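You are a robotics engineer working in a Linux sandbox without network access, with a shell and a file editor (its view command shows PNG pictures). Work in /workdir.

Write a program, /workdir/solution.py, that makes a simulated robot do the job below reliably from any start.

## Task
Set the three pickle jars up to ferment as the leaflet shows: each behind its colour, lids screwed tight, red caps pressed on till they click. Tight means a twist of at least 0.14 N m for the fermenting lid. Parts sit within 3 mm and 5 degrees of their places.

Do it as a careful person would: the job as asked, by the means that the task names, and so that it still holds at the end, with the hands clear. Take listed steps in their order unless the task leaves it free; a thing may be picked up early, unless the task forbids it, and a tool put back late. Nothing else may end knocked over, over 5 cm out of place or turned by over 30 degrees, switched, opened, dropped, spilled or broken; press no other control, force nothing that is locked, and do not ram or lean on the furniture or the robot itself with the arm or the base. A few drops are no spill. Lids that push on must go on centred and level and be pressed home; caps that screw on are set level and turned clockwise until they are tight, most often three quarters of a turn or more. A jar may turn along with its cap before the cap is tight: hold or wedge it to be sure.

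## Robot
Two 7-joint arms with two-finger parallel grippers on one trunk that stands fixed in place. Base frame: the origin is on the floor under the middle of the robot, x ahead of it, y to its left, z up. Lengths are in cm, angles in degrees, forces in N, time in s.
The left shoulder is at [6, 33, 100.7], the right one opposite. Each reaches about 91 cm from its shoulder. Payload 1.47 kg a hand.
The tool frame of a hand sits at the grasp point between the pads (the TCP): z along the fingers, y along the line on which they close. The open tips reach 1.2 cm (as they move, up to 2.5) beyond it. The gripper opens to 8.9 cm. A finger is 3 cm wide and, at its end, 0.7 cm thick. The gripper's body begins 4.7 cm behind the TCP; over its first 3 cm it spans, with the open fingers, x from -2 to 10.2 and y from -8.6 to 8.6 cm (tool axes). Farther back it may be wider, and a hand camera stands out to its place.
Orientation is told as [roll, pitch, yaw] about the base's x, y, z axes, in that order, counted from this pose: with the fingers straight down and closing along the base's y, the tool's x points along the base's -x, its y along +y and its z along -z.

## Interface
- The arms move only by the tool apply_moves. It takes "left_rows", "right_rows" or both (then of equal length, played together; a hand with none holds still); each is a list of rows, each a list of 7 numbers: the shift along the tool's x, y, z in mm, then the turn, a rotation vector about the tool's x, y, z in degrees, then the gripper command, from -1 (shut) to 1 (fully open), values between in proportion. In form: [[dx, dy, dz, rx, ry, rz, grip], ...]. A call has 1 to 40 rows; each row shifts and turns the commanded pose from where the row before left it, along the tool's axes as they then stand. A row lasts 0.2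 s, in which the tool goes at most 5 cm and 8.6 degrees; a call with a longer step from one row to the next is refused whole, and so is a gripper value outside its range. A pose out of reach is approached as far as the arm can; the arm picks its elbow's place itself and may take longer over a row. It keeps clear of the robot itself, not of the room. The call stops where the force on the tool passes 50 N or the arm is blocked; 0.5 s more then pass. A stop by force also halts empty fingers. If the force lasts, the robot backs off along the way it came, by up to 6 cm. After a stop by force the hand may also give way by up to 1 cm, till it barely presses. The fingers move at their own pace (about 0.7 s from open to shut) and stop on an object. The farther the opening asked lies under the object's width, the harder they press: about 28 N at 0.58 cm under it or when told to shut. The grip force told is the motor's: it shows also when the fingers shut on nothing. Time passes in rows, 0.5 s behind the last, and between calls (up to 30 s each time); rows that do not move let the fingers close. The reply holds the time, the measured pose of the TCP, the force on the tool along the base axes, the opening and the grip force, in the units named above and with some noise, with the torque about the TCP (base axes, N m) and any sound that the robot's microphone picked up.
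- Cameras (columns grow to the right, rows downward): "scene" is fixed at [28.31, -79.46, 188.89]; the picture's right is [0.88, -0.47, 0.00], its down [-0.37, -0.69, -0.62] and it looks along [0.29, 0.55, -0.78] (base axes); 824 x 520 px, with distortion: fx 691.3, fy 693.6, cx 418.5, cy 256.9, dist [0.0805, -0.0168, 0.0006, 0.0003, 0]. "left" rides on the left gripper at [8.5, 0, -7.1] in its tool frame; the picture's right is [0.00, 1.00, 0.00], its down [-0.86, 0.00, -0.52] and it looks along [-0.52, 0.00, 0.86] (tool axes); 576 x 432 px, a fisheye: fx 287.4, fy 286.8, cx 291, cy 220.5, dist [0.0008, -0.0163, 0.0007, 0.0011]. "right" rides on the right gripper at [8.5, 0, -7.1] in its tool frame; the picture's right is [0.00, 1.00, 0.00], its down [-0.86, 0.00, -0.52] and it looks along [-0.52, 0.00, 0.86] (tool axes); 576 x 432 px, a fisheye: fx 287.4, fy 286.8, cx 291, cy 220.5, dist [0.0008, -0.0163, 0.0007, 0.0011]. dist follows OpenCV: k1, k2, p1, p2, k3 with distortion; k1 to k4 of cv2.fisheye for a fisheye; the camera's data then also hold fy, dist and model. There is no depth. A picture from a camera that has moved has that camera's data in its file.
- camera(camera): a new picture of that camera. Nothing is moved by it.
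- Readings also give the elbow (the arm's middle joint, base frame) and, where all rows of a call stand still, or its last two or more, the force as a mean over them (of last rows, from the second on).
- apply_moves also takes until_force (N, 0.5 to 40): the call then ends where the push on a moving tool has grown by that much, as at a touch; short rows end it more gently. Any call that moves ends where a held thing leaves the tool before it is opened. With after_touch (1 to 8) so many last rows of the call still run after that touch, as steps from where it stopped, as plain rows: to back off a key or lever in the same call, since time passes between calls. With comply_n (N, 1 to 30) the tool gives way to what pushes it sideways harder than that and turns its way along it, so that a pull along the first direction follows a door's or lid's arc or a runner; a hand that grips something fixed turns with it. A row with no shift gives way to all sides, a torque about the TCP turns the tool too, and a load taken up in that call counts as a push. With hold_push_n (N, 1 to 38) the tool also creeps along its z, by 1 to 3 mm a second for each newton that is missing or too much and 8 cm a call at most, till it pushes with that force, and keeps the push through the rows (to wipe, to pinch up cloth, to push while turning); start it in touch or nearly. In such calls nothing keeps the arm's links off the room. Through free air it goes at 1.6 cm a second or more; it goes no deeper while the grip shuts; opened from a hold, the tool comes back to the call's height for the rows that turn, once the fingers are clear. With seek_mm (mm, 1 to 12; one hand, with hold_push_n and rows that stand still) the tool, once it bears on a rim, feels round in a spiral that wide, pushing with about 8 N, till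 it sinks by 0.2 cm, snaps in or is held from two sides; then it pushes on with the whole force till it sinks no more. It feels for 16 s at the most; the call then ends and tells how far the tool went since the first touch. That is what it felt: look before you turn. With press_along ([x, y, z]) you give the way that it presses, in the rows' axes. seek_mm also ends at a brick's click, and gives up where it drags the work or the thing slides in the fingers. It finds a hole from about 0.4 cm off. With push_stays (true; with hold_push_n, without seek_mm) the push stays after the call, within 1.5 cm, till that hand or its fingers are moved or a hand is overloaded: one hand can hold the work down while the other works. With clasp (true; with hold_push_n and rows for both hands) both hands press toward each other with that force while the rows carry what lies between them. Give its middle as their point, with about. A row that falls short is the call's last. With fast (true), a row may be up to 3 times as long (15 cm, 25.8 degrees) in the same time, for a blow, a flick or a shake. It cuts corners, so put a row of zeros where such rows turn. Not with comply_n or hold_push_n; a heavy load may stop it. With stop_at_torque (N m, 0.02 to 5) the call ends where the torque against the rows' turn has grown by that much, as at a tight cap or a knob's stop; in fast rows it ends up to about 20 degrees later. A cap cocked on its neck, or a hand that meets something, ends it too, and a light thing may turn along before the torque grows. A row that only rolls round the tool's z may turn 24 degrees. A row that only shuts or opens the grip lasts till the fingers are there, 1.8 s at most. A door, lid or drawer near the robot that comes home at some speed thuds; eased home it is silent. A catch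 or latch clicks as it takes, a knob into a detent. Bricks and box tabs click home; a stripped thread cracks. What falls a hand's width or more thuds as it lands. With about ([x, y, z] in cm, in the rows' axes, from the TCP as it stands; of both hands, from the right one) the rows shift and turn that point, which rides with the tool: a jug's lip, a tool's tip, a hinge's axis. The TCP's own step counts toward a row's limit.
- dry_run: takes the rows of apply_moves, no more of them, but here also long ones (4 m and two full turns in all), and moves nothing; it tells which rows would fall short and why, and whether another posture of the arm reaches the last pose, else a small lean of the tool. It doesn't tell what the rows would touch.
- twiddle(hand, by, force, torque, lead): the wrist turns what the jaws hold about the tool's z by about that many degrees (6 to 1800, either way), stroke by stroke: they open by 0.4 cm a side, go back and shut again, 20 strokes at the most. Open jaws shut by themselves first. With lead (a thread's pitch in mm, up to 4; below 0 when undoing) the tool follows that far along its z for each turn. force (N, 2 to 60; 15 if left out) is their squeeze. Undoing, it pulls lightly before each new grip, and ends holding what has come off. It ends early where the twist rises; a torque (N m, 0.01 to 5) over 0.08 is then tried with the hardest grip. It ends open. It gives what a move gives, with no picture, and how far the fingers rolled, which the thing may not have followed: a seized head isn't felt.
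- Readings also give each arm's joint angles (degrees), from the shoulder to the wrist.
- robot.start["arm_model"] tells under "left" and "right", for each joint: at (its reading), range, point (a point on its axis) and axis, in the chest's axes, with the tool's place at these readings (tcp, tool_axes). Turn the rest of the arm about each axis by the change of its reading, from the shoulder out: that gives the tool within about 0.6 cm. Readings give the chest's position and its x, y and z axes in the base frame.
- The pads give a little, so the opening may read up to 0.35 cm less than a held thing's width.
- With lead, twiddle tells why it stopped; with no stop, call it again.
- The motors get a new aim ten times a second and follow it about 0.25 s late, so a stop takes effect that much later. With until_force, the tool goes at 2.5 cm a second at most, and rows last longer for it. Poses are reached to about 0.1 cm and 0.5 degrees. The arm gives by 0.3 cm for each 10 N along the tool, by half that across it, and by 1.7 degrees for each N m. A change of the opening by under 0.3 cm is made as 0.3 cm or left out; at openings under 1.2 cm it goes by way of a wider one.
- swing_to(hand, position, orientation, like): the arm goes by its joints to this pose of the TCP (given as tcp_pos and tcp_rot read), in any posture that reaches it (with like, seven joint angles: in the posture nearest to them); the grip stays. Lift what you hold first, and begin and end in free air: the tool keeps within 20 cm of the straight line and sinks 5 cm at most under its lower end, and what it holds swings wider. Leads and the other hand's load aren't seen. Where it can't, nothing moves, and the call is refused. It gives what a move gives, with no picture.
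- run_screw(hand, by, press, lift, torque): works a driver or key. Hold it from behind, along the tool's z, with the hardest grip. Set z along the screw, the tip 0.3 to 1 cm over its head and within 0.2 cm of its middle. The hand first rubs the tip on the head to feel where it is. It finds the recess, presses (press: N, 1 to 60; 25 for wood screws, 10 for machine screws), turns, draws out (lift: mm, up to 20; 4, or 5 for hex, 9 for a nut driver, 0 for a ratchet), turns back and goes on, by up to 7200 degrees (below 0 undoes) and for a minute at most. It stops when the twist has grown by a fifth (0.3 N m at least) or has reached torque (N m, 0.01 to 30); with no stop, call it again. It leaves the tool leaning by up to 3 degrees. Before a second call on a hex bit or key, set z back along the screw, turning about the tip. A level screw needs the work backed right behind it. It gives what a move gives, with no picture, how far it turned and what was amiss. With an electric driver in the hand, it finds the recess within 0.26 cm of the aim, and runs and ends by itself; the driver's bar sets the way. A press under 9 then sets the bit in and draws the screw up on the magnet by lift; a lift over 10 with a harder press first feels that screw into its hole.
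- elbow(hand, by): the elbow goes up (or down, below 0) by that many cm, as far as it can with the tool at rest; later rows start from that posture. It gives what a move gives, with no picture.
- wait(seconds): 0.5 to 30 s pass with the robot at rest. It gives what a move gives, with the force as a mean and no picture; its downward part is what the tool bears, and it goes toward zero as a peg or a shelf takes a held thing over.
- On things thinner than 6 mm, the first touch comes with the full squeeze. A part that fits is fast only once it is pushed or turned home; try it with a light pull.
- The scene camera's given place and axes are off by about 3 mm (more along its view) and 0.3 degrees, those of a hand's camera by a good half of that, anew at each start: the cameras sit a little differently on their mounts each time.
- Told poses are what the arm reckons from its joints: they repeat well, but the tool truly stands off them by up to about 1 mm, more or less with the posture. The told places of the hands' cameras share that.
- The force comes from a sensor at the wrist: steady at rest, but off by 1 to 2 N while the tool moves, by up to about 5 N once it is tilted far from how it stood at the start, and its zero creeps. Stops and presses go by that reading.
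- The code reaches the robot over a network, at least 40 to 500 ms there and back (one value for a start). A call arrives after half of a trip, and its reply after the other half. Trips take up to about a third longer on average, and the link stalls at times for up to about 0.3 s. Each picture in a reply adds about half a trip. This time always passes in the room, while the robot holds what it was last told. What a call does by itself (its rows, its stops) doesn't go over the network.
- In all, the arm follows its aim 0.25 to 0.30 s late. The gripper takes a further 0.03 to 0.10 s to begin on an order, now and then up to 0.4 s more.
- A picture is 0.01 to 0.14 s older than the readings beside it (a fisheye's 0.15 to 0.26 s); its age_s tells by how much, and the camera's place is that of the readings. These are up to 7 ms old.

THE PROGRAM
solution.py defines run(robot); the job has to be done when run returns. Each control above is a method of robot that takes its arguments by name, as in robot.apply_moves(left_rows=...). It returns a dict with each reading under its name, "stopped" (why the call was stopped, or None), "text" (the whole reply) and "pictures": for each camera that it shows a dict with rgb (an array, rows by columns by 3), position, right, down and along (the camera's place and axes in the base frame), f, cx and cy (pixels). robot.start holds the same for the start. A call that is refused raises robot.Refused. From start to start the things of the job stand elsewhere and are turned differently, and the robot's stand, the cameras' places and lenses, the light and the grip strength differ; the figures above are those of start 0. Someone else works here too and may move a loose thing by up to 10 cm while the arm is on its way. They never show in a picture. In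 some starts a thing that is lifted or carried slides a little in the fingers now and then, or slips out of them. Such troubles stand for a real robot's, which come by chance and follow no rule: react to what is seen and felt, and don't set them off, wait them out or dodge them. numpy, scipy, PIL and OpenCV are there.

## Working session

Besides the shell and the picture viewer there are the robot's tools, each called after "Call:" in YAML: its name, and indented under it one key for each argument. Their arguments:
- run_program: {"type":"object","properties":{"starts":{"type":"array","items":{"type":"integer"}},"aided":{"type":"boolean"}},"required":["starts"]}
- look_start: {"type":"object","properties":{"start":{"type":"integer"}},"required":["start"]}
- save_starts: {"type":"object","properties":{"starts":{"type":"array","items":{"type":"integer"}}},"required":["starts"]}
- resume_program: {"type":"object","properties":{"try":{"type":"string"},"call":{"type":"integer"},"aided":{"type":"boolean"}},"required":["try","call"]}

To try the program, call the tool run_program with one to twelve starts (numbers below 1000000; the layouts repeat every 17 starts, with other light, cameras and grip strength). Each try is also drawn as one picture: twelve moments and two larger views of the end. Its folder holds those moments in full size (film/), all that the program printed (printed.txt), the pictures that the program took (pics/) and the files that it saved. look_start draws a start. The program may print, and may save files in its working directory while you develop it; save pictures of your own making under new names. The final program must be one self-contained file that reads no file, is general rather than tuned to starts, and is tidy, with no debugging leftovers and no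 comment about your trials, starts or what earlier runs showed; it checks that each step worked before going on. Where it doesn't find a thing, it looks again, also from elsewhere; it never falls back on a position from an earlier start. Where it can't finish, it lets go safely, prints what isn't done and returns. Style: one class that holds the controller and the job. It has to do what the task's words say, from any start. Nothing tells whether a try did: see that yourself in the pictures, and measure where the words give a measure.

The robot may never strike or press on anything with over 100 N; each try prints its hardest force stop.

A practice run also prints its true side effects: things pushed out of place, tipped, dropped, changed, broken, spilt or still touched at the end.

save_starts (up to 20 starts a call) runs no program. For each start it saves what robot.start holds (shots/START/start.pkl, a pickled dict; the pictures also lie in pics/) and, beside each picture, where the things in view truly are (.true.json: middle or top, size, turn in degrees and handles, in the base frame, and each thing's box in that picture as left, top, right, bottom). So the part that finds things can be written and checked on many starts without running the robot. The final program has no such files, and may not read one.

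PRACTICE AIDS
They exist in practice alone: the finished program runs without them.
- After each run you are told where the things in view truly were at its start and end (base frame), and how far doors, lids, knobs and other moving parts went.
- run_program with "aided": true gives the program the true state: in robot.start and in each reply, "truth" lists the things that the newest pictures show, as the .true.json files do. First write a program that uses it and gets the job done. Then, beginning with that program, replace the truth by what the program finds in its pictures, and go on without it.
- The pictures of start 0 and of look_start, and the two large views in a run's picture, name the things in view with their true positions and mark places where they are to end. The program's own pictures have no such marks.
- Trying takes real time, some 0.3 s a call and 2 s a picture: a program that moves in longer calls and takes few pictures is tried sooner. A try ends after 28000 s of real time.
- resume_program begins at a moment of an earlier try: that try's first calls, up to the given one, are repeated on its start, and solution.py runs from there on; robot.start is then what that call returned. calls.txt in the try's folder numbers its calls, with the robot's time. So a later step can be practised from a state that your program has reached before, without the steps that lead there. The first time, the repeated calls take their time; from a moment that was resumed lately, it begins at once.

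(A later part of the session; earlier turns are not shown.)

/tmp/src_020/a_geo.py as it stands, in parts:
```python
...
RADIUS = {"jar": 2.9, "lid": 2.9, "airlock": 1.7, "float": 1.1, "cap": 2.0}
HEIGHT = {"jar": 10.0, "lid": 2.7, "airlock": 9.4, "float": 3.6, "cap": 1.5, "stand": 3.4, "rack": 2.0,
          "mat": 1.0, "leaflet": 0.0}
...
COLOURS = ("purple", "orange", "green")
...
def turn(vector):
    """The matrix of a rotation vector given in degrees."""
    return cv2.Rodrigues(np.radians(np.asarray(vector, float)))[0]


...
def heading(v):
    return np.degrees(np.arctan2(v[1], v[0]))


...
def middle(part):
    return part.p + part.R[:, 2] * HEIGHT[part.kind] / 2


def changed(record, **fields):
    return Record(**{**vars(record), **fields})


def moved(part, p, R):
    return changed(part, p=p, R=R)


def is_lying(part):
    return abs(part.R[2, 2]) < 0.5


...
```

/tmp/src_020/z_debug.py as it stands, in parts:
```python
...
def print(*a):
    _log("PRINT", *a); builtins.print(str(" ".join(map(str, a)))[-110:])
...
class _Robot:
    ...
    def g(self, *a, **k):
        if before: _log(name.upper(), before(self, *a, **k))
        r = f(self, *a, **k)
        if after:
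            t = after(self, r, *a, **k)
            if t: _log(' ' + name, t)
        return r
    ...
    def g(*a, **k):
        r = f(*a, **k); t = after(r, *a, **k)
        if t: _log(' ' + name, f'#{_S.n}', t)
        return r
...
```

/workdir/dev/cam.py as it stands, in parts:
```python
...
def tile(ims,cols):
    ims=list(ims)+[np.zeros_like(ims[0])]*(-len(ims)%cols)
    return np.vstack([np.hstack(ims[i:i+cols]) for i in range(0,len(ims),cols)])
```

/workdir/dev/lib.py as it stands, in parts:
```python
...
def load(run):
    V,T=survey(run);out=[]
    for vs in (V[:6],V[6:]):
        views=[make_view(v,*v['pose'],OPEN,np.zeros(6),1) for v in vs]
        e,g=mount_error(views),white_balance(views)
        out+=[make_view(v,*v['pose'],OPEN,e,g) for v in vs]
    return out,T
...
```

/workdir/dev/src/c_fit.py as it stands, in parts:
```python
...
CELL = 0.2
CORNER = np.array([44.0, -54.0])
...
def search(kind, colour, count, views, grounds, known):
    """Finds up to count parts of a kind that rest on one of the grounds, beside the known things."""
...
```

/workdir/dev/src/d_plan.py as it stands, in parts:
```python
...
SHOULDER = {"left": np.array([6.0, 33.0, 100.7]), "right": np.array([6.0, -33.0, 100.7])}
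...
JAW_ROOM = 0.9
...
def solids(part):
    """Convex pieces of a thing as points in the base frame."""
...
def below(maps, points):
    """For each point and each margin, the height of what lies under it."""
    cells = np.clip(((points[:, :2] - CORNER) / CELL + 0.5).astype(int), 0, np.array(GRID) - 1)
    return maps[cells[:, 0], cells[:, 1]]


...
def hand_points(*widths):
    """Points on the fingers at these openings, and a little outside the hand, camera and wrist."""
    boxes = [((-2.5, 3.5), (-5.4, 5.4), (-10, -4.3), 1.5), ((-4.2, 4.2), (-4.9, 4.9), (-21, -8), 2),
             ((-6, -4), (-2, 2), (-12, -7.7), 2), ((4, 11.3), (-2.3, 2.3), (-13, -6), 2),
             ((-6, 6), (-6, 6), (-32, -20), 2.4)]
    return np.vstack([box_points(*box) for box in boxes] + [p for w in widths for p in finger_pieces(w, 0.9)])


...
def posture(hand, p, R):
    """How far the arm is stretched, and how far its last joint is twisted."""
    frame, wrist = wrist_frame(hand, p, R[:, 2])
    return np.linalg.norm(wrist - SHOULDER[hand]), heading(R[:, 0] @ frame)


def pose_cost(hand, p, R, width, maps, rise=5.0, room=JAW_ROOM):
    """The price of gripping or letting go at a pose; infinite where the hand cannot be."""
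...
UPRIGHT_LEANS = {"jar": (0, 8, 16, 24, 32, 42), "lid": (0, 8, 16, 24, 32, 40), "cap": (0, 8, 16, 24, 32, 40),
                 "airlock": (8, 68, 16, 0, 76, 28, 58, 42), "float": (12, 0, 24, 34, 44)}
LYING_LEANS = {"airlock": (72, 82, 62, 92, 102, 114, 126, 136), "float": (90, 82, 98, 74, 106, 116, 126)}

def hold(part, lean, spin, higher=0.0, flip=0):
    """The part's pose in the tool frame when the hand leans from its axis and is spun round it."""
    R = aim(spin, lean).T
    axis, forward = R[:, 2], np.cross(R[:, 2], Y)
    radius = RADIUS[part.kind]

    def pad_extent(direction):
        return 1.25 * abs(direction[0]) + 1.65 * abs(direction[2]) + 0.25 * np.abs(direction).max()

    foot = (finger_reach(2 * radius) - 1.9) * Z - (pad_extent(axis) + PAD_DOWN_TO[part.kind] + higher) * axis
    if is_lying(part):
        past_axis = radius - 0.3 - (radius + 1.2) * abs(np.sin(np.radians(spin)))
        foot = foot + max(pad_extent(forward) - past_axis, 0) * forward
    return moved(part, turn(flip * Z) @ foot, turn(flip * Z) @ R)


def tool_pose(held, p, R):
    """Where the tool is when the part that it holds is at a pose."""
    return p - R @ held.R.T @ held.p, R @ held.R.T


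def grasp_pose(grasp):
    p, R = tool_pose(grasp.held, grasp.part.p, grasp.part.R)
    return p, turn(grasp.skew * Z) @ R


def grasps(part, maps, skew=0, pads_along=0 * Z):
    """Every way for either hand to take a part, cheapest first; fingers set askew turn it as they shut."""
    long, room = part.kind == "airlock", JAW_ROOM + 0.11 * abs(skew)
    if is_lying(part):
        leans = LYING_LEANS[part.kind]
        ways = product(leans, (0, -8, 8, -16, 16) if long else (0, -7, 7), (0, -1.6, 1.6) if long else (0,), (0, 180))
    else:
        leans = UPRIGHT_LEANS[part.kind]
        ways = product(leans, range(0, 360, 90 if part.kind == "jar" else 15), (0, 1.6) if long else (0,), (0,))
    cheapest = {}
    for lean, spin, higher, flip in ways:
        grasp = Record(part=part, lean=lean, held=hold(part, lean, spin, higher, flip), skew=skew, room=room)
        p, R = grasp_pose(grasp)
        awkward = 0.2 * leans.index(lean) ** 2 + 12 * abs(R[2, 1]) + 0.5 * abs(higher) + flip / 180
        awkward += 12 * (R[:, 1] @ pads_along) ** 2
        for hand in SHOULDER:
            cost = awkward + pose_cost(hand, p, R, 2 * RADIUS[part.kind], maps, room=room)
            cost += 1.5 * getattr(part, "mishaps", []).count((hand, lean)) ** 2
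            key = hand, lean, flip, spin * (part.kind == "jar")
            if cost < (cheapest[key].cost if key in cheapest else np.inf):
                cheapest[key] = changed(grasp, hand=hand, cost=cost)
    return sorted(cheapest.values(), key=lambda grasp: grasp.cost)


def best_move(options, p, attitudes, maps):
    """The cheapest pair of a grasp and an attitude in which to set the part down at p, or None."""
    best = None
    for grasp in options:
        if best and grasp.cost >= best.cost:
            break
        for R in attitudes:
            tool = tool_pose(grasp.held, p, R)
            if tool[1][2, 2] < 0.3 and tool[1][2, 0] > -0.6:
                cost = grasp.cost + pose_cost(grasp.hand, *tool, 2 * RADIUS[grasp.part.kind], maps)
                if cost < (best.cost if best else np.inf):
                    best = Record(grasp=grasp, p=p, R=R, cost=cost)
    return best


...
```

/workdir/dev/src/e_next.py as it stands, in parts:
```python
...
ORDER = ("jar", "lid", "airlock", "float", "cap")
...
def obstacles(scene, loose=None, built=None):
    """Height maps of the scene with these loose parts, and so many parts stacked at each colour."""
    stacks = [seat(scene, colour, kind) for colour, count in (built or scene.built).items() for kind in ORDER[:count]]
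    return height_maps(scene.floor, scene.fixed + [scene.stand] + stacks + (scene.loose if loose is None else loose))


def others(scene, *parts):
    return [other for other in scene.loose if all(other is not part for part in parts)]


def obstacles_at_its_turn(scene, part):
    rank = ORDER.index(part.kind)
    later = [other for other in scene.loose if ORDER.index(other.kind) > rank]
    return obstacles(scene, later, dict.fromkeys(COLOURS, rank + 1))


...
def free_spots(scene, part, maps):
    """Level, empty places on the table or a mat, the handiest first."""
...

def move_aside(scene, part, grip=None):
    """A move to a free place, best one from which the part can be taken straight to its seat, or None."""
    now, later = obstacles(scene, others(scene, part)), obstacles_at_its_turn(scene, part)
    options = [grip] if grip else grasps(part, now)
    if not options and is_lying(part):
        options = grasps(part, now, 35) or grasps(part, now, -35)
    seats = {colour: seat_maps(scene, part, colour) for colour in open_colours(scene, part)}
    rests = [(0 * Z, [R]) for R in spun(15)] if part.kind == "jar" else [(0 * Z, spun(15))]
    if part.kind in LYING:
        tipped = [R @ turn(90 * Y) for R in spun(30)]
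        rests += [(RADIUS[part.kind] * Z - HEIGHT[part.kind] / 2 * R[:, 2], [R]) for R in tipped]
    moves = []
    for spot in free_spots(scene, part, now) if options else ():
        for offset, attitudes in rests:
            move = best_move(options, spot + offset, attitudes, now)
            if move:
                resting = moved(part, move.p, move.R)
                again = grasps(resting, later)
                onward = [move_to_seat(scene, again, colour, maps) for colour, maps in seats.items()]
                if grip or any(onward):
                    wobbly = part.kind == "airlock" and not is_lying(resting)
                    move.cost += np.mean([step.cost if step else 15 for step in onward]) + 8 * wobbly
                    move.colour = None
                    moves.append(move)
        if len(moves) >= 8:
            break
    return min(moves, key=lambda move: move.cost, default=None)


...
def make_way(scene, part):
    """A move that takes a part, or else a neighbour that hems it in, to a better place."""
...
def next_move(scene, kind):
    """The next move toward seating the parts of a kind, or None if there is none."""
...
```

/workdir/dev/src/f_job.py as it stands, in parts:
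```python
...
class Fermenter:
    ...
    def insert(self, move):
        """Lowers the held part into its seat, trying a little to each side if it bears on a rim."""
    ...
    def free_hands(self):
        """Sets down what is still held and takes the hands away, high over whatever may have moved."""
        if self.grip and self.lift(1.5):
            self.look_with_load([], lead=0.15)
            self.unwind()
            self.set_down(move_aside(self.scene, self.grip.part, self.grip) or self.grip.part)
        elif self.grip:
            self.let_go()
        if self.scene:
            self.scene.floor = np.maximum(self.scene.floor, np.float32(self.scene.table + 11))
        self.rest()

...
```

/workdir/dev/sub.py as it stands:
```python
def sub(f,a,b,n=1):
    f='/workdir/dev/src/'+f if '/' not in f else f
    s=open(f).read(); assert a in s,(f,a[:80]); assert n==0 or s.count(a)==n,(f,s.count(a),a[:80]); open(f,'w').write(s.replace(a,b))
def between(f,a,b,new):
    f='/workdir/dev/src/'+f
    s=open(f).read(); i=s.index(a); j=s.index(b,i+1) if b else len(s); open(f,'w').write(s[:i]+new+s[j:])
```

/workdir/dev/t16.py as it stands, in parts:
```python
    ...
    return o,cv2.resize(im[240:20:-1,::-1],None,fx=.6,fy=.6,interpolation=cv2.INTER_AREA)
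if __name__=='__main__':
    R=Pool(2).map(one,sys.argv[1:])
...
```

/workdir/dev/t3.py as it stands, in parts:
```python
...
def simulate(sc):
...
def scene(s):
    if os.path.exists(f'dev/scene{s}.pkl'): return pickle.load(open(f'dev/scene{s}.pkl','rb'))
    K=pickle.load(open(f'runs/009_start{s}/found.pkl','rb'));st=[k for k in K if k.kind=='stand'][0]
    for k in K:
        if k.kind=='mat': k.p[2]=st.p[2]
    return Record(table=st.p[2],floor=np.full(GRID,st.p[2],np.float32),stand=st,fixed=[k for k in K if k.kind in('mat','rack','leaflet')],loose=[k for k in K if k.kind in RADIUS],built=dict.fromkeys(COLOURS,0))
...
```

```bash
cd /workdir; n=$(grep -n "fell short" runs/027_start221/log.txt | head -1 | cut -d: -f1); sed -n "$((n-8)),$((n+3))p" runs/027_start221/log.txt | sed 's/ F \[[^]]*\] T \[[^]]*\]//; s/, / /g; s/  */ /g' | cut -c1-230; echo; grep "^PICK air\|^PRINT\|^    airlock\|^SET_DOWN\|^SCENE\|fit_resting.*airlock" runs/027_start222/log.txt | sed 's/, / /g; s/  */ /g; s/SCENE \[[^]]*\]/SCENE/' | cut -c1-140 | head -32
```

```text
 fit_resting #428 cap [ 62.56 -27.2 75.65] sc 0.85 tilt 0.0 moved [-0.1 -0.02 -0. ]
 .429 t988 ap r8 until=6 [ 62.4 -27.09 77.88] [0.0 15.9 149.9] w 4.88 q [-7 54 36 77 129 -53 -106] 
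 fit_resting #430 cap [ 62.56 -27.2 75.66] sc 0.85 tilt 0.0 moved [-0.01 -0.01 0.01]
 .431 t990 ap r1 [ 62.41 -27.1 77.92] [0.0 15.9 149.9] w 3.96 q [-7 54 36 77 129 -53 -106] 
 .432 t992 ap r4 [ 62.38 -27.14 78.79] [0.0 15.9 149.8] w 3.96 q [-8 54 36 77 129 -54 -106] 
LINE_UP green
 .433 t995 ap r22 [ 65.08 -15.99 91.61] [0.1 14.9 177.1] w 3.96 q [10 68 53 27 124 -83 -146] {'right hand out of reach approached as far as the ': 'row 13 (row 13: the arm is stretched; short by 1.6 cm and 2.0 degrees)'}
 .434 t996 ap r13 [ 65.15 -15.97 91.74] [0.1 15.1 177.6] w 3.96 q [10 68 54 26 122 -83 -147] {'right hand out of reach approached as far as the ': 'row 1 (row 1: the arm is stretched; short by 0.7 cm and 1.0 degrees)'}
PRINT Trouble: the right hand fell short of its goal
 .435 t998 ap r6 [ 64.98 -15.93 92.56] [-0.1 15.3 177.5] w 3.96 q [5 71 80 32 98 -89 -141] {'right hand out of reach approached as far as the ': 'row 3 (row 3: the arm is stretched; short by 0.4 cm and 0.0 degrees)'}
 fit_held #436 cap [ 65.13 -15.93 90.3 ] sc 0.81 tilt 0.7 slid [0. 0. 0.] 0.0
 .437 t1002 ap r22 [ 61.51 -50.37 102.5 ] [0.1 15.5 160.7] w 3.96 q [-30 61 78 31 109 -94 -160] {'right hand out of reach approached as far as the ': 'row 17 (row 17: joint 6 at its end (1 is at the shoulder); short by 1.'}

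SCENE {'purple': 0 'orange': 0 'green': 0} 
 airlock [ 70.66 -13.85 76.71] 0.68 L 
 airlock [57.22 -8.73 78.69] 0.50 
 airlock [ 86.49 -21.07 75.77] 0.47 L 
PICK airlock [ 70.66 -13.85 76.71] right lean 82 35 cost 6.5
 fit_resting #34 airlock [ 70.65 -13.84 76.73] sc 0.66 tilt 89.6 moved [-0.01 -0.01 0.02]
 fit_resting #36 airlock [ 70.65 -13.82 76.75] sc 0.66 tilt 89.6 moved [0. 0.02 0.02]
SET_DOWN [62.07 10.35 75.66]
PICK airlock [57.22 -8.73 78.69] left lean 8 cost 0.0
 fit_resting #300 airlock [57.23 -8.79 78.68] sc 0.55 tilt 0.0 moved [ 0.02 -0.06 -0.01]
 fit_resting #302 airlock [57.24 -8.8 78.7 ] sc 0.62 tilt 0.0 moved [ 0. -0. 0.02]
PICK airlock [57.83 7.9 75.66] left lean 72 cost 3.0
 fit_resting #325 airlock [58.08 7.61 75.66] sc 0.08 tilt 90.0 moved [ 0.41 -0.6 -0. ]
PRINT Trouble: the airlock is not where it was
SCENE {'purple': 3 'orange': 2 'green': 2} 
 airlock [59.25 7.5 75.6 ] 0.57 L 
 airlock [ 86.52 -21.05 75.78] 0.46 L 
SCENE {'purple': 3 'orange': 2 'green': 2} 
 airlock [59.26 7.49 75.6 ] 0.66 L 
 airlock [ 86.54 -21.07 75.87] 0.46 L 
PICK airlock [59.26 7.49 75.6 ] left lean 82 cost 4.0
 fit_resting #406 airlock [59.22 7.4 75.58] sc 0.58 tilt 89.8 moved [-0.03 -0.1 -0.02]
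 fit_resting #408 airlock [59.15 7.39 75.65] sc 0.60 tilt 89.8 moved [-0.07 -0.01 0.08]
PICK airlock [ 86.54 -21.07 75.87] right lean 126 cost 12.8
 fit_resting #433 airlock [ 86.34 -21.26 75.87] sc 0.03 tilt 89.9 moved [-0.16 -0.13 0. ]
PRINT Trouble: the airlock is not where it was
SCENE {'purple': 3 'orange': 2 'green': 3} 
 airlock [ 84.42 -14.7 75.84] 0.47 L 
PRINT Trouble: there is no way to bring the next airlock to its seat
SCENE {'purple': 3 'orange': 2 'green': 3} 
 airlock [ 84.43 -14.7 75.84] 0.48 L 
PRINT Trouble: there is no way to bring the next airlock to its seat
```

```bash
cd /workdir; export OMP_NUM_THREADS=1 OPENBLAS_NUM_THREADS=1; f() { sed 's/ F \[[^]]*\] T \[[^]]*\]//; s/, / /g; s/  */ /g' | cut -c1-150; }; for r in 216 217 219 220; do grep -B3 "^PRINT Trouble.*where it was" runs/027_start$r/log.txt | f; done; echo; awk '/^  \.[0-9]/{n=substr($1,2)+0} n>=408&&n<=427' runs/027_start221/log.txt | f; cat dev/joints.py
```

```text
 .514 t1242 ap l4 [ 60.85 -21.8 80.72] [-0.1 24.0 135.0] w 4.92 q [36 59 14 64 -19 35 10] 
 .515 t1243 ap l1 [ 60.86 -21.8 80.72] [0.0 24.0 135.0] w 4.92 q [36 59 14 64 -19 35 10] 
 fit_resting #516 cap [ 61.12 -21.97 75.82] sc 0.00 tilt 0.0 moved [0. 0. 0.]
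PRINT Trouble: the cap is not where it was
 .104 t266 ap l15 [62.83 45.38 81.58] [-0.1 16.1 -135.4] w 8.87 q [-5 25 -6 115 -14 28 47] 
 .105 t267 ap l1 [62.83 45.38 81.59] [-0.1 16.1 -135.4] w 6.69 q [-5 25 -6 115 -14 28 47] 
 fit_resting #106 lid [62.89 45.5 76.44] sc 0.04 tilt 0.0 moved [-0.04 0.1 -0. ]
PRINT Trouble: the lid is not where it was
 .341 t742 ap r32 [63.6 -3.32 96.09] [-179.8 77.9 14.0] w 3.24 q [10 59 32 110 7 -92 -30] 
 fit_held #342 airlock [65.57 -2.84 93.54] sc 0.82 tilt 0.1 slid [0. 0. 0.] 0.0
 fw #342 lid [69.06 -1.97 84.94] sc 0.00 tilt 0.0 moved [0. 0. 0.]
PRINT Trouble: the lid is not where it was
--
 .395 t880 ap r2 [64.71 -2.43 96.06] [0.5 82.2 -149.5] w 3.35 q [-14 50 51 124 1 -61 -37] 
 fit_held #396 airlock [65.65 -1.89 93.49] sc 0.56 tilt 0.2 slid [0. 0. 0.] 0.0
 fw #396 lid [69.08 -1.92 84.91] sc 0.00 tilt 0.0 moved [0. 0. 0.]
PRINT Trouble: the lid is not where it was
 .114 t287 ap l2 [62.96 40.44 81.36] [0.1 0.2 -179.8] w 8.88 q [-43 38 42 101 -31 53 13] 
 .115 t288 ap l1 [62.94 40.46 81.37] [0.0 -0.1 180.0] w 6.67 q [-43 39 42 101 -32 53 12] 
 fit_resting #116 lid [62.93 40.76 76.36] sc 0.07 tilt 0.0 moved [0.03 0.3 0. ]
PRINT Trouble: the lid is not where it was

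 .408 t944 ap l26 [ 61.04 56. 103.98] [0.1 10.1 -158.3] w 3.08 q [-15 15 -9 89 3 66 -3] 
 .409 t945 sw l0 [ 60.97 55.99 104.04] [0.1 10.1 -157.9] w 3.08 q [-20 15 -4 89 1 66 -1] 
 .410 t951 ap r25 [ 68.3 -44.16 80.08] [0.2 0.2 93.0] w 3.13 q [-5 42 -7 84 6 54 74] 
 .411 t952 ap r1 [ 68.3 -44.16 80.08] [0.2 0.2 93.0] w 3.13 q [-5 42 -7 84 6 54 74] 
 fit_resting #412 float [ 68.08 -42.65 74.91] sc 0.77 tilt 89.9 moved [-0.18 -0.31 -0.03]
 .413 t955 ap r9 until=6 [ 68.18 -44.48 76.62] [0.2 0.2 93.0] w 3.13 q [-5 46 -7 85 6 50 73] 
 fit_resting #414 float [ 68.09 -42.63 74.9 ] sc 0.73 tilt 89.9 moved [ 0.01 0.02 -0. ]
 .415 t957 ap r1 [ 68.18 -44.48 76.64] [0.2 0.2 93.0] w 2.12 q [-5 46 -7 85 6 50 73] 
 .416 t958 ap r4 [ 68.15 -44.45 77.56] [0.2 0.2 93.0] w 2.12 q [-5 45 -7 85 6 51 73] 
LINE_UP green
 .417 t966 ap r35 [ 65.6 -8.8 102.56] [85.1 90.0 -80.0] w 2.12 q [0 35 34 125 14 -70 -24] 
 fit_held #418 float [ 67.27 -8.36 100.7 ] sc 0.64 tilt 0.0 slid [0. 0. 0.] 0.0
 fw #418 airlock [70.64 -7.51 89.15] sc 0.41 tilt 0.0 moved [-0.04 -0.12 -0. ]
 .419 t969 ap r8 [68.95 -7.96 98.56] [79.3 90.0 -85.8] w 2.12 q [3 45 30 116 10 -71 -25] 
 fit_held #420 float [70.62 -7.52 96.7 ] sc 0.68 tilt 0.0 slid [0. 0. 0.] 0.0
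 fw #420 airlock [70.63 -7.51 89.14] sc 0.41 tilt 0.0 moved [-0.05 -0.11 -0.01]
 .421 t971 ap r3 [68.94 -7.97 98.3 ] [85.3 90.0 -79.8] w 2.12 q [3 46 30 116 10 -71 -25] 
 .422 t975 ap r13 until=3.0 [68.93 -8. 95.68] [93.5 90.0 -71.6] w 2.12 q [4 50 29 114 8 -73 -24] 
 lower -0.03 foot [70.6 -7.56 92.02]
 .423 t976 ap r1 [68.94 -8.01 95.68] [84.7 90.0 -80.4] w 3.08 q [4 50 29 114 8 -73 -24] 
 .424 t977 ap r4 [68.89 -7.98 98.65] [88.3 90.0 -76.8] w 3.08 q [3 45 30 116 10 -70 -24] 
 fw #425 float [70.53 -7.59 90.75] sc 0.55 tilt 0.0 moved [-0.15 -0.2 -0. ]
STEP after call 425
PICK cap [ 62.67 -27.18 75.65] right lean 16 cost 1.1
 .426 t984 ap r24 [ 62.52 -27.17 80.61] [0.0 15.9 149.8] w 3.08 q [-8 53 37 76 130 -56 -108] 
 .427 t985 ap r1 [ 62.52 -27.17 80.61] [0.0 15.9 149.9] w 4.88 q [-8 53 37 76 130 -56 -108] 
 fit_resting #428 cap [ 62.56 -27.2 75.65] sc 0.85 tilt 0.0 moved [-0.1 -0.02 -0. ]
import glob,re,sys,numpy as np
for f in sorted(glob.glob(f'runs/{sys.argv[1]}*/log.txt')):
    Q=[];t=open(f).read()
    for l in t.splitlines():
        m=re.match(r'\s+\.\d+ t\d+ \w\w ([lr]).* q (\[.*?\])',l)
        if m: Q.append(eval(m[2]))
    print(f[5:-8],np.abs(Q).max(0)[::2],'q2min',np.min(Q,0)[1],'reach',t.count('out of reach'),'refused',t.count('REFUSED'))
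```

```bash
cd /workdir; export OMP_NUM_THREADS=1 OPENBLAS_NUM_THREADS=1; cat dev/pics.py; python3 dev/pics.py 2 0.9 027_start219 396 027_start222 433
```

```text
# pics.py cols scale run n n run n ...
import sys; sys.path.insert(0,'dev')
from looks import *
ims=[]
for a in sys.argv[3:]:
    if '_' in a: view,L=looks(a);continue
    im=np.clip(view(int(a)).rgb[...,::-1],0,255).astype(np.uint8).copy();im=cv2.resize(im,None,fx=float(sys.argv[2]),fy=float(sys.argv[2]),interpolation=cv2.INTER_AREA);cv2.putText(im,a,(4,16),0,.6,(255,255,0),2);ims.append(im)
cv2.imwrite('dev/a.png',tile(ims,int(sys.argv[1])))
```

View /workdir/dev/a.png

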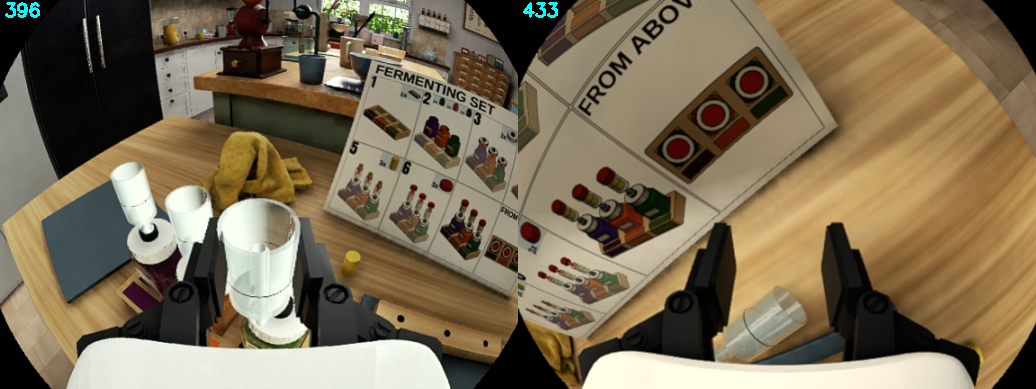

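```bash
cd /workdir; export OMP_NUM_THREADS=1 OPENBLAS_NUM_THREADS=1; python3 - <<'EOF'
import glob,re,numpy as np
for f in sorted(glob.glob('runs/02[5-7]*/log.txt')):
    was=0;o='';ctx='';prev=None
    for l in open(f):
        if l[0].isupper() and not l.startswith('STEP'): ctx=' '.join(l.split()[:2])+(' L'+l.split()[-3] if l.startswith('PICK') else '')
        m=re.match(r'\s+\.(\d+) t\d+ (\w\w) ([lr]).* q (\[.*?\])',l)
        if m:
            q=eval(m[4]);w=abs(q[4])>90 or abs(q[2])>75
            if w and not was: o+=f" [{m[1]}{m[2]} {ctx} {q[2]},{q[4]},{q[5]}<{prev[5]}]"
            was=w;prev=q
    if o: print(f[5:-8],o[:400])
EOF
cat > /tmp/t.py <<'EOF'
import sys,re; sys.path.insert(0,'dev')
from looks import *
run='027_start222';f=sorted(glob.glob(f'runs/{run}/scene*.pkl'),key=lambda f:int('0'+re.search(r'scene(\d*)',f)[1]))[-1];sc=pickle.load(open(f,'rb'))
a=[p for p in sc.loose if p.kind=='airlock'][0];print(a.p,a.R[:,2]);print([(p.kind,p.p,heading(p.R[:,0])) for p in sc.fixed])
im=np.uint8(np.clip((obstacles(sc)[...,0]-sc.table)*18+30,0,255));cv2.imwrite('dev/a.png',im[::-1,::-1])
maps=obstacles(sc,others(sc,a))
for lean in (102,114,126,136,146,156):
  for higher in (0,-1.6):
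    for flip in (0,180):
        p,R=tool_pose(hold(a,lean,0,higher,flip),a.p,a.R);P=hand_points(3.4,4.3);d=below(maps,p+P@R.T)[:,0]-(p+P@R.T)[:,2]
        s=posture('right',p,R)
        if abs(s[1])<150: print(lean,higher,flip,p,np.round(s),round(posture('right',p+5*Z,R)[0],1),'depth %.1f'%d.max(),P[d.argmax()])
EOF
python3 /tmp/t.py
```

```text
025_start205  [90ap LINE_UP orange 36,-159,12<77] [297ap LINE_UP purple 2,-163,24<73] [332ap LINE_UP green 20,-154,13<61] [403ap PICK cap L8 79,-42,77<-57] [524ap PRESS ('left', 28,150,21<39] [529ap PRESS ('left', -17,168,12<66] [548ap PICK cap L16 -16,168,12<66] [566ap PICK cap L16 78,-40,76<-59] [568ap PICK cap L16 -17,168,12<66] [586ap PICK cap L16 77,-40,76<-59] [588ap PICK cap L16 -17,168,12<66] [606ap PI
025_start206  [31ap PICK airlock L68 -26,141,-3<30] [92ap LINE_UP orange -79,-41,-41<46] [349ap LINE_UP orange -21,-123,28<66] [535ap PRESS ('left', -110,-31,72<-50] [537ap PRESS ('left', -1,156,12<66]
025_start207  [69ap LINE_UP orange 65,-138,20<79] [294ap LINE_UP green 95,38,-57<20] [357ap LINE_UP orange -20,-113,23<80] [517ap PRESS ('right', 12,158,19<66] [522ap PRESS ('right', -9,171,16<66]
025_start208  [29ap PICK airlock L68 -22,147,15<29] [206ap LINE_UP orange -45,155,5<68] [409ap PICK airlock L68 1,146,8<66] [443ap LINE_UP purple 77,39,-77<-4] [635ap PRESS ('right', 12,169,16<66] [640ap PRESS ('right', 14,164,18<67]
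025_start209  [46ap LINE_UP purple -49,157,7<69] [251ap PICK airlock L68 -66,175,29<66] [299ap PICK airlock L68 -18,-166,35<33] [464ap PRESS ('right', 8,163,18<66] [469ap PRESS ('right', 2,168,14<66]
025_start211  [68ap LINE_UP orange 4,-164,11<78] [491ap PRESS ('left', 11,152,21<51] [496ap PRESS ('left', -2,176,15<66]
025_start212  [70ap LINE_UP orange 37,-147,13<78] [536ap PRESS ('right', 12,160,19<66] [541ap PRESS ('right', -3,168,14<66]
025_start213  [49ap LINE_UP purple 126,18,63<-46] [93ap LINE_UP orange -112,-21,63<-35] [296ap LINE_UP purple -87,56,23<-40] [489ap PRESS ('left', 15,159,20<38] [494ap PRESS ('left', 9,174,16<66] [519ap PICK cap L24 42,155,21<61] [524ap PICK cap L24 10,173,16<66] [539ap PICK cap L8 22,158,20<65] [544ap PICK cap L8 11,174,16<66] [568ap PICK cap L24 41,155,21<62] [573ap PICK cap L24 10,173,16<66] [597ap PICK cap
025_start214  [308ap PICK airlock L68 99,-46,49<-26] [342ap LINE_UP green 93,44,-53<19] [493ap PRESS ('right', 11,165,18<66] [498ap PRESS ('right', 14,168,16<66]
025_start215  [69ap LINE_UP orange 70,-140,19<82] [325ap LINE_UP purple -10,-91,40<67] [480ap PRESS ('right', 14,154,20<66] [485ap PRESS ('right', -8,176,16<66]
026_start204  [299ap PICK airlock L68 -27,171,22<66] [351ap LINE_UP purple -90,42,33<-39] [556ap PRESS ('left', 11,170,16<66]
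026_start208  [32ap PICK airlock L68 -24,148,15<29] [291ap PICK airlock L68 1,146,8<66] [323ap LINE_UP purple 81,37,-77<-4] [517ap PRESS ('right', 12,169,16<66] [522ap PRESS ('right', 14,164,18<66] [542ap PICK cap L16 10,165,17<66] [562ap PICK cap L16 13,164,18<67] [583ap PICK cap L16 10,164,18<66]
026_start210  [93ap LINE_UP orange 23,-166,11<78] [487ap PRESS ('left', 86,21,-45<42] [492ap PRESS ('left', -15,174,13<66] [512ap PICK cap L8 -16,173,13<66]
027_start216  [45ap SET_DOWN [58. 108,35,74<-48] [351ap PICK airlock L68 6,-93,67<66] [597ap PRESS ('left', 2,158,19<57] [602ap PRESS ('left', -6,172,15<66] [618ap PICK cap L16 12,158,19<66] [624ap PICK cap L16 -6,173,16<66]
027_start217  [98ap LINE_UP green 42,-150,11<58] [507ap PRESS ('left', 77,-39,76<-39] [509ap PRESS ('left', -26,176,13<66] [528ap PICK cap L16 -25,176,13<66] [548ap PICK cap L24 -26,175,14<66] [568ap PICK cap L16 -26,175,13<66]
027_start218  [365ap PRESS ('right', 80,-42,77<-68] [509ap PRESS ('right', 9,157,18<66] [514ap PRESS ('right', -13,175,17<66]
027_start219  [84ap LINE_UP green 15,103,-38<-5] [112ap LINE_UP green 56,91,-63<-62] [312ap LINE_UP orange 97,35,-61<-10] [400sw PRINT Trouble: -85,21,-70<-57]
027_start220  [71ap LINE_UP green 46,-138,16<65] [367ap LINE_UP orange -16,-94,25<24] [537ap PRESS ('right', 13,168,18<67] [542ap PRESS ('right', 9,166,17<66] [556ap PICK cap L8 78,22,-50<63] [561ap PICK cap L8 13,166,17<66]
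027_start221  [297ap PICK airlock L68 -28,171,22<66] [350ap LINE_UP purple -89,40,33<-39] [426ap PICK cap L16 37,130,-56<-70] [577ap PRESS ('left', 8,171,17<66]
027_start222  [70ap LINE_UP green -110,-32,72<-41] [116ap LINE_UP orange 39,-160,12<77] [411ap LINE_UP green 14,-164,39<39]
027_start223  [72ap LINE_UP orange 35,-142,14<53] [347ap LINE_UP purple -79,23,-3<63] [516ap PRESS ('left', -2,156,12<66] [533ap PICK cap L32 14,169,18<66] [538ap PICK cap L32 0,155,12<66] [556ap PICK cap L40 11,168,18<66] [561ap PICK cap L40 -1,156,12<66] [578ap PICK cap L40 14,168,19<66] [583ap PICK cap L40 0,156,12<66] [600ap PICK cap L40 11,170,18<66] [605ap PICK cap L40 0,156,12<66] [623ap PICK cap L40 14
027_start224  [67ap LINE_UP orange 63,-138,18<78] [302ap LINE_UP green 95,37,-57<20] [329ap LINE_UP orange -17,-117,44<68] [490ap PRESS ('right', 13,159,19<66] [495ap PRESS ('right', -8,173,16<66] [512ap PICK cap L24 11,160,19<67] [517ap PICK cap L24 -10,172,16<66]
027_start225  [31ap PICK airlock L68 -23,147,15<29] [139ap LINE_UP purple 43,-131,17<65] [336ap PICK airlock L68 0,145,8<66] [366ap LINE_UP purple 85,33,-73<-4] [538ap PRESS ('right', 12,169,17<66] [543ap PRESS ('right', 13,165,18<66] [563ap PICK cap L16 11,163,18<66]
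027_start226  [309ap PICK airlock L68 -65,175,29<67] [365ap LINE_UP purple -84,50,22<-43] [534ap PRESS ('right', 10,164,18<66] [539ap PRESS ('right', -4,166,14<66] [557ap PICK cap L24 78,-40,76<-42] [559ap PICK cap L24 3,167,14<66] [577ap PICK cap L32 118,26,71<-44] [579ap PICK cap L32 2,168,14<66]
027_start227  [96ap LINE_UP orange 22,-166,11<78] [501ap PRESS ('left', 87,23,-46<41] [506ap PRESS ('left', -17,174,13<66]
[ 83.75 -10.09  75.76] [ 0.14 -0.99 -0.01]
[('leaflet', array([92.88, -8.32, 74.57]), np.float64(-87.71476467906871)), ('mat', array([66.7 , 45.61, 73.96]), np.float64(89.19722648924561)), ('mat', array([ 69.99, -11.6 ,  73.96]), np.float64(86.62626454479573)), ('rack', array([ 78.49, -12.13,  75.04]), np.float64(-93.41417970747167))]
102 0 0 [ 84.79 -17.22  76.96] [73. 91.] 73.4 depth 0.6 [-1.25  2.85  2.35]
102 0 180 [ 84.79 -17.22  76.96] [ 73. -89.] 73.4 depth 0.6 [ 1.25 -2.85  2.35]
102 -1.6 0 [ 84.56 -15.64  76.97] [73. 92.] 73.6 depth 0.6 [-1.25  2.4   2.44]
102 -1.6 180 [ 84.56 -15.64  76.97] [ 73. -88.] 73.6 depth 0.6 [ 1.25 -2.4   2.44]
114 0 0 [ 84.8  -17.35  77.05] [74. 88.] 74.2 depth -0.3 [-0.8   2.95  1.59]
114 0 180 [ 84.8  -17.35  77.05] [ 74. -92.] 74.2 depth -0.3 [ 0.8  -2.95  1.59]
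114 -1.6 0 [ 84.57 -15.76  77.06] [74. 89.] 74.5 depth 0.6 [-1.25  2.85  2.35]
114 -1.6 180 [ 84.57 -15.76  77.06] [ 74. -91.] 74.5 depth 0.6 [ 1.25 -2.85  2.35]
126 0 0 [ 84.81 -17.39  77.03] [75. 84.] 75.2 depth -0.4 [-1.25 -2.4   2.44]
126 0 180 [ 84.81 -17.39  77.03] [ 75. -96.] 75.2 depth 1.7 [11.3 -2.3 -6. ]
126 -1.6 0 [ 84.58 -15.81  77.03] [76. 84.] 75.6 depth 0.6 [-1.25  2.85  2.35]
126 -1.6 180 [ 84.58 -15.81  77.03] [ 76. -96.] 75.6 depth 1.7 [11.3 -2.3 -6. ]
136 0 0 [ 84.81 -17.37  76.92] [77. 80.] 76.3 depth -0.3 [-0.8  3.4  1.5]
136 0 180 [ 84.81 -17.37  76.92] [  77. -100.] 76.3 depth 4.0 [11.3 -2.3 -6. ]
136 -1.6 0 [ 84.58 -15.79  76.93] [77. 80.] 76.7 depth 0.6 [-1.5   2.85  2.1 ]
136 -1.6 180 [ 84.58 -15.79  76.93] [  77. -100.] 76.7 depth 4.0 [11.3 -2.3 -6. ]
146 0 0 [ 84.8  -17.35  76.79] [78. 75.] 77.5 depth 0.1 [-1.35  4.38 -2.3 ]
146 0 180 [ 84.8  -17.35  76.79] [  78. -105.] 77.5 depth 6.2 [11.3 -2.3 -6. ]
146 -1.6 0 [ 84.57 -15.77  76.79] [79. 76.] 78.0 depth 0.6 [-1.5   2.85  2.1 ]
146 -1.6 180 [ 84.57 -15.77  76.79] [  79. -104.] 78.0 depth 6.2 [11.3 -2.3 -6. ]
156 0 0 [ 84.79 -17.28  76.58] [80. 71.] 78.9 depth 1.6 [ -6.     2.   -10.57]
156 0 180 [ 84.79 -17.28  76.58] [  80. -109.] 78.9 depth 7.6 [11.3  -2.3  -7.75]
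156 -1.6 0 [ 84.56 -15.69  76.59] [80. 71.] 79.5 depth 2.2 [-6.    2.   -9.13]
156 -1.6 180 [ 84.56 -15.69  76.59] [  80. -109.] 79.5 depth 8.3 [11.3 -2.3 -6. ]
```

View /workdir/dev/a.png

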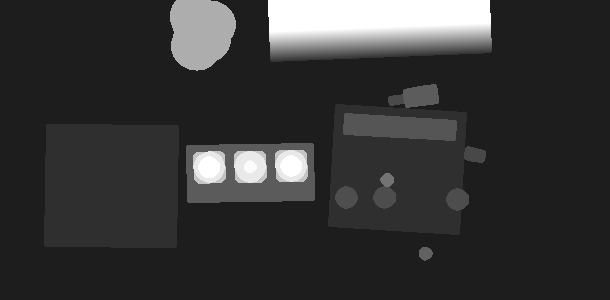

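```bash
cd /workdir; export OMP_NUM_THREADS=1 OPENBLAS_NUM_THREADS=1; cat > dev/t19.py <<'EOF'
# random displacements of a part at its turn: does the planner find a way?
import sys,time,copy; sys.path.insert(0,'dev')
import lib; from lib import *
from multiprocessing import Pool
cv2.setNumThreads(1)
RUNS=open('dev/layouts.txt').read().split()
def case(seed):
    rng=np.random.default_rng(seed)
    while True:
        sc=pickle.load(open(f'runs/{RUNS[rng.integers(17)]}/scene.pkl','rb'))
        kind=ORDER[seed%5] if seed<1000 else ORDER[2+seed%2]
        P=[p for p in sc.loose if p.kind==kind];part=P[rng.integers(len(P))];rank=ORDER.index(kind)
        sc.built=dict.fromkeys(COLOURS,rank);sc.loose=[p for p in sc.loose if ORDER.index(p.kind)>rank]
        mine=part.colour or COLOURS[rng.integers(3)]
        for c in COLOURS: sc.built[c]+=c!=mine
        for p in sc.loose: p.settled=True
        R=turn(rng.uniform(-60,60)*Z)@part.R
        if seed>=1000: R=turn(rng.uniform(0,360)*Z)@turn(90*Y)
        m=middle(part)+turn(rng.uniform(0,360)*Z)[:,0]*rng.uniform(3,10)
        if not 50<m[0]<87.5: continue
        q=moved(part,m-R[:,2]*HEIGHT[kind]/2,R);pts=np.vstack(solids(q));g=below(obstacles(sc),pts)[:,0]
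        if np.ptp(g)>.1 or g.max()>sc.table+1.5: continue
        q.p[2]+=g.max()-pts[:,2].min();sc.loose.append(q);return sc,q
def one(seed):
    sc,q=case(seed);t=time.time();o=''
    for n in range(5):
        m=next_move(sc,q.kind)
        if not m or m.colour: break
        p=m.grasp.part;sc.loose=others(sc,p)+[changed(p,p=m.p,R=m.R,settled=True)];o+=f' {p.kind}{m.grasp.lean}/{m.grasp.skew}'
    return seed,q.kind+'L'*int(is_lying(q)),bool(m and m.colour),f"{np.round(middle(q))}{heading(q.R[:,2]):.0f}{o} {time.time()-t:.0f}s"
if __name__=='__main__':
    R=Pool(2).map(one,eval(sys.argv[1]),1)
    for k in sorted({r[1] for r in R}):
        S=[r for r in R if r[1]==k];print(k,sum(not r[2] for r in S),'of',len(S),*[f"\n  {r[0]} {r[2]} {r[3]}" for r in S if not r[2] or len(sys.argv)>2])
    ims=[]
    for r in R:
        if not r[2]:
            sc,q=case(r[0]);im=np.pad(np.uint8(np.clip((obstacles(sc)[...,0]-sc.table)*18+30,0,255)),60);i,j=((middle(q)[:2]-CORNER)/CELL).astype(int)+60
            im=cv2.cvtColor(im[i+59:i-59:-1,j+59:j-59:-1],8);cv2.putText(im,str(r[0]),(2,12),0,.4,(0,255,255));ims.append(im)
    if ims: cv2.imwrite('dev/a.png',tile(ims,9))
EOF
time timeout 570 python3 dev/t19.py "[*range(400),*range(1000,1120)]" | paste -s | sed 's/\t/;/g; s/  */ /g; s/False //g; s/\. / /g'
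```

```text
airlock 3 of 69 ; 22 [79 -1 79.]-9 1s ; 232 [75 4 79.]163 1s ; 307 [79 -1 79.]4 0s;airlockL 9 of 71 ; 1002 [86 0 76.]56 1s ; 1024 [81 7 76.]-115 0s ; 1048 [78 -3 76.]79 1s ; 1094 [83 1 76.]-48 0s ; 1096 [87 -2 76.]50 1s ; 1100 [85 2 76.]106 0s ; 1108 [86 4 76.]-167 1s ; 1116 [79 -1 76.]-5 1s ; 1118 [85 -4 76.]3 1s;cap 0 of 80;float 3 of 77 ; 43 [79 10 76.]-128 0s ; 123 [81 8 76.]168 0s ; 338 [86 6 76.]-105 0s;floatL 14 of 63 ; 1001 [ 73 -21 76.]-51 0s ; 1015 [ 72 -22 76.]33 0s ; 1027 [59 -1 75.]4 0s ; 1031 [87 1 75.]-116 0s ; 1061 [81 -4 75.]90 0s ; 1063 [ 74 -25 76.]-54 0s ; 1065 [81 -6 75.]-107 0s ; 1067 [78 -1 75.]-69 0s ; 1075 [86 -1 75.]93 0s ; 1081 [ 72 -25 76.]85 0s ; 1083 [ 72 -20 76.]14 0s ; 1101 [ 73 -27 76.]-78 0s ; 1105 [ 72 -35 76.]5 0s ; 1119 [73 -7 76.]21 1s;jar 0 of 80;lid 0 of 80
real	1m26.408s
user	2m37.934s
sys	0m10.160s
```

View /workdir/dev/a.png

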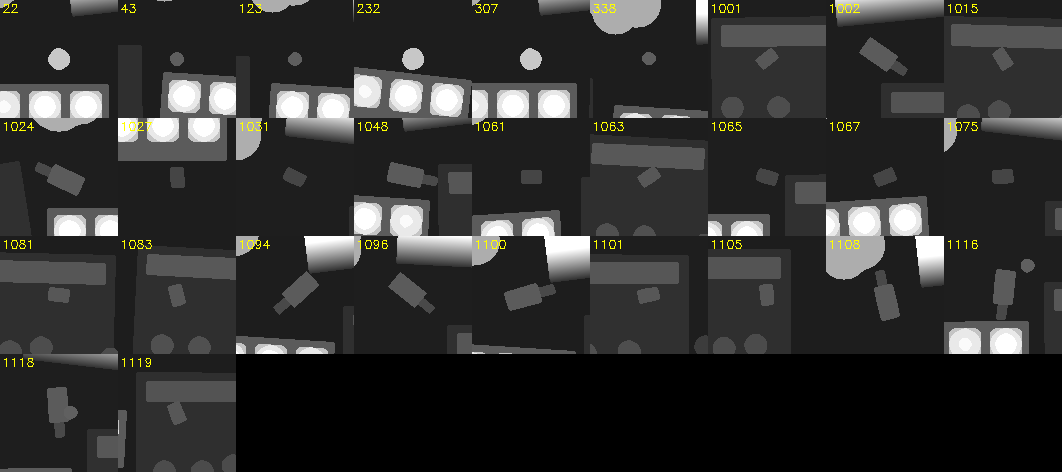

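```bash
cd /workdir; cat > /tmp/e1.py <<'EOF'
import sys; sys.path.insert(0,'dev')
from sub import *
sub('d_plan.py','def hold(part, lean, spin, higher=0.0, flip=0):','def hold(part, lean, spin, higher=0.0, flip=0, bite=np.inf):')
sub('d_plan.py','past_axis = radius - 0.3 - (radius + 1.2) * abs(np.sin(np.radians(spin)))','past_axis = min(radius - 0.3 - (radius + 1.2) * abs(np.sin(np.radians(spin))), bite)')
between('d_plan.py','def grasps(','def best_move(','''def ways_to_hold(part, anyhow):
    """Leans, spins, shifts along the axis, flips and bites; anyhow adds some that only serve to move it."""
    long = part.kind == "airlock"
    if not is_lying(part):
        return UPRIGHT_LEANS[part.kind], range(0, 360, 90 if part.kind == "jar" else 15), (0, 1.6)[:1 + long], (0,)
    leans = LYING_LEANS[part.kind] + (53, 43, 143) * anyhow
    if long:
        return leans, (0, -8, 8, -16, 16), (0, -1.6, 1.6), (0, 180), (np.inf, 0.45)[:1 + anyhow]
    return leans, (0, -7, 7), (0, -1.8, -3.4)[:1 + 2 * anyhow], (0, 180)


def grasps(part, maps, anyhow=False, skew=0, pads_along=0 * Z):
    """Every way for either hand to take a part, cheapest first; fingers set askew turn it as they shut."""
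    ways, room, cheapest = ways_to_hold(part, anyhow), JAW_ROOM + 0.11 * abs(skew), {}
    for way in product(*ways):
        lean, spin, higher, flip = way[:4]
        grasp = Record(part=part, lean=lean, held=hold(part, *way), skew=skew, room=room)
        p, R = grasp_pose(grasp)
        awkward = 0.2 * ways[0].index(lean) ** 2 + 12 * abs(R[2, 1]) + 0.5 * abs(higher) + flip / 180
        awkward += 12 * (R[:, 1] @ pads_along) ** 2 + sum(3 / bite for bite in way[4:])
        for hand in SHOULDER:
            cost = awkward + pose_cost(hand, p, R, 2 * RADIUS[part.kind], maps, room=room)
            cost += 1.5 * getattr(part, "mishaps", []).count((hand, lean)) ** 2
            key = hand, lean, flip, spin * (part.kind == "jar")
            if cost < (cheapest[key].cost if key in cheapest else np.inf):
                cheapest[key] = changed(grasp, hand=hand, cost=cost)
    return sorted(cheapest.values(), key=lambda grasp: grasp.cost)


''')
sub('e_next.py','''def move_aside(scene, part, grip=None):
    """A move to a free place, best one from which the part can be taken straight to its seat, or None."""
    now, later = obstacles(scene, others(scene, part)), obstacles_at_its_turn(scene, part)
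    options = [grip] if grip else grasps(part, now)
    if not options and is_lying(part):
        options = grasps(part, now, 35) or grasps(part, now, -35)
''','''def move_aside(scene, part):
    """A move by the plainest grasp that brings a part to a better place, or None."""
    maps = obstacles(scene, others(scene, part))
    manners = [(False, 0)] + [(False, 35), (False, -35), (True, 0), (True, 35), (True, -35)] * int(is_lying(part))
    return next(filter(None, (move_to_free_place(scene, part, grasps(part, maps, *m)) for m in manners)), None)


def move_to_free_place(scene, part, options, anywhere=False):
    """A move to a free place, best one from which the part can be taken straight to its seat, or None."""
    if not options:
        return None
    now, later = obstacles(scene, others(scene, part)), obstacles_at_its_turn(scene, part)
''')
sub('e_next.py','free_spots(scene, part, now) if options else ():','free_spots(scene, part, now):')
sub('e_next.py','if grip or any(onward):','if anywhere or any(onward):')
sub('f_job.py','move_aside(self.scene, self.grip.part, self.grip)','move_to_free_place(self.scene, self.grip.part, [self.grip], True)')
EOF
python3 /tmp/e1.py; export OMP_NUM_THREADS=1 OPENBLAS_NUM_THREADS=1; cat > /tmp/t.py <<'EOF'
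import sys,re; sys.path.insert(0,'dev')
from looks import *
from t3 import simulate
run='027_start222';f=sorted(glob.glob(f'runs/{run}/scene*.pkl'),key=lambda f:int('0'+re.search(r'scene(\d*)',f)[1]))[-1];sc=pickle.load(open(f,'rb'))
m=make_way(sc,[p for p in sc.loose if p.kind=='airlock'][0]);print(m and (m.grasp.skew,m.grasp.lean,grasp_pose(m.grasp)[0]))
print(simulate(sc))
EOF
python3 /tmp/t.py; time timeout 570 python3 dev/t19.py "[*range(1000,1120)]" | paste -s | sed 's/\t/;/g; s/  */ /g; s/False //g; s/\. / /g'
```

```text
None
 STUCK airlock [array([ 84., -15.])] 2s
airlockL 8 of 60 ; 1002 [86 0 76.]56 1s ; 1024 [81 7 76.]-115 1s ; 1048 [78 -3 76.]79 1s ; 1094 [83 1 76.]-48 1s ; 1096 [87 -2 76.]50 1s ; 1100 [85 2 76.]106 1s ; 1116 [79 -1 76.]-5 1s ; 1118 [85 -4 76.]3 1s;floatL 5 of 60 ; 1031 [87 1 75.]-116 0s ; 1067 [78 -1 75.]-69 0s ; 1075 [86 -1 75.]93 0s ; 1081 [ 72 -25 76.]85 1s ; 1101 [ 73 -27 76.]-78 1s
real	0m43.957s
user	1m21.637s
sys	0m3.551s
```

```bash
cd /workdir; export OMP_NUM_THREADS=1 OPENBLAS_NUM_THREADS=1; cat > /tmp/t2.py <<'EOF'
import sys,re; sys.path.insert(0,'dev')
from looks import *
from t19 import case
run='027_start222';f=sorted(glob.glob(f'runs/{run}/scene*.pkl'),key=lambda f:int('0'+re.search(r'scene(\d*)',f)[1]))[-1];sc=pickle.load(open(f,'rb'))
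a=[p for p in sc.loose if p.kind=='airlock'][0]
for sc,a in [(sc,a),case(1002),case(1096)]:
  maps=obstacles(sc,others(sc,a));out=[]
  for skew in (0,-20,20,-35,35,-42,42):
    P=hand_points(3.4,min(4.3+.11*abs(skew),8.89))
    for way in product((33,43,53,62,72,82,92,102,114,126,136,146),(0,-8,8,-16,16,-24,24),(0,-1.6,1.6),(0,180),(.45,)):
        p,R=grasp_pose(Record(part=a,held=hold(a,*way),skew=skew))
        for h in SHOULDER:
            s=posture(h,p,R)
            if abs(s[1])<150 and s[0]<66:
                d=below(maps,p+P@R.T)[:,0]-(p+P@R.T)[:,2];out.append((d.max()+.3*max(s[0]-63.8,0),h[0],skew,way,round(s[0],1),'%.2f'%d.max(),P[d.argmax()]))
  for o in sorted(out,key=lambda o:o[0])[:5]: print(*o[1:])
  print()
EOF
python3 /tmp/t2.py
```

```text
r 42 (126, 0, 1.6, 0, 0.45) 65.0 -1.30 [-1.25 -2.4   2.44]
r 42 (136, 0, 1.6, 0, 0.45) 64.0 -0.94 [-1.5   5.15 -1.71]
r 42 (126, 0, 0, 0, 0.45) 65.3 -1.31 [-1.25 -2.4   2.44]
r 42 (136, 0, 0, 0, 0.45) 64.3 -0.95 [-1.5   5.15 -1.71]
r 42 (126, 8, 1.6, 0, 0.45) 62.7 -0.58 [-1.25  5.15  1.2 ]

r -35 (136, 0, -1.6, 0, 0.45) 65.3 -1.25 [-1.5   1.7   2.19]
r -42 (136, 0, -1.6, 0, 0.45) 65.5 -1.25 [-1.5   1.7   2.19]
r -20 (136, 0, -1.6, 0, 0.45) 65.6 -1.25 [-1.5   1.7   2.19]
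r -20 (136, -8, -1.6, 0, 0.45) 65.1 -0.92 [-1.5  -2.4   2.19]
r -35 (136, -8, -1.6, 0, 0.45) 65.3 -0.92 [-1.5  -2.4   2.19]

r -20 (136, 0, -1.6, 0, 0.45) 65.6 -1.25 [-1.5   1.7   2.19]
r -35 (136, 0, -1.6, 0, 0.45) 65.6 -1.13 [ -6.  -4. -20.]
r -42 (136, 0, -1.6, 0, 0.45) 65.9 -1.13 [ -6.  -2. -20.]
r -20 (146, 8, -1.6, 0, 0.45) 65.2 -0.92 [-1.5   2.4   2.19]
r -35 (136, 8, -1.6, 0, 0.45) 65.6 -0.92 [-1.5   2.4   2.19]
```

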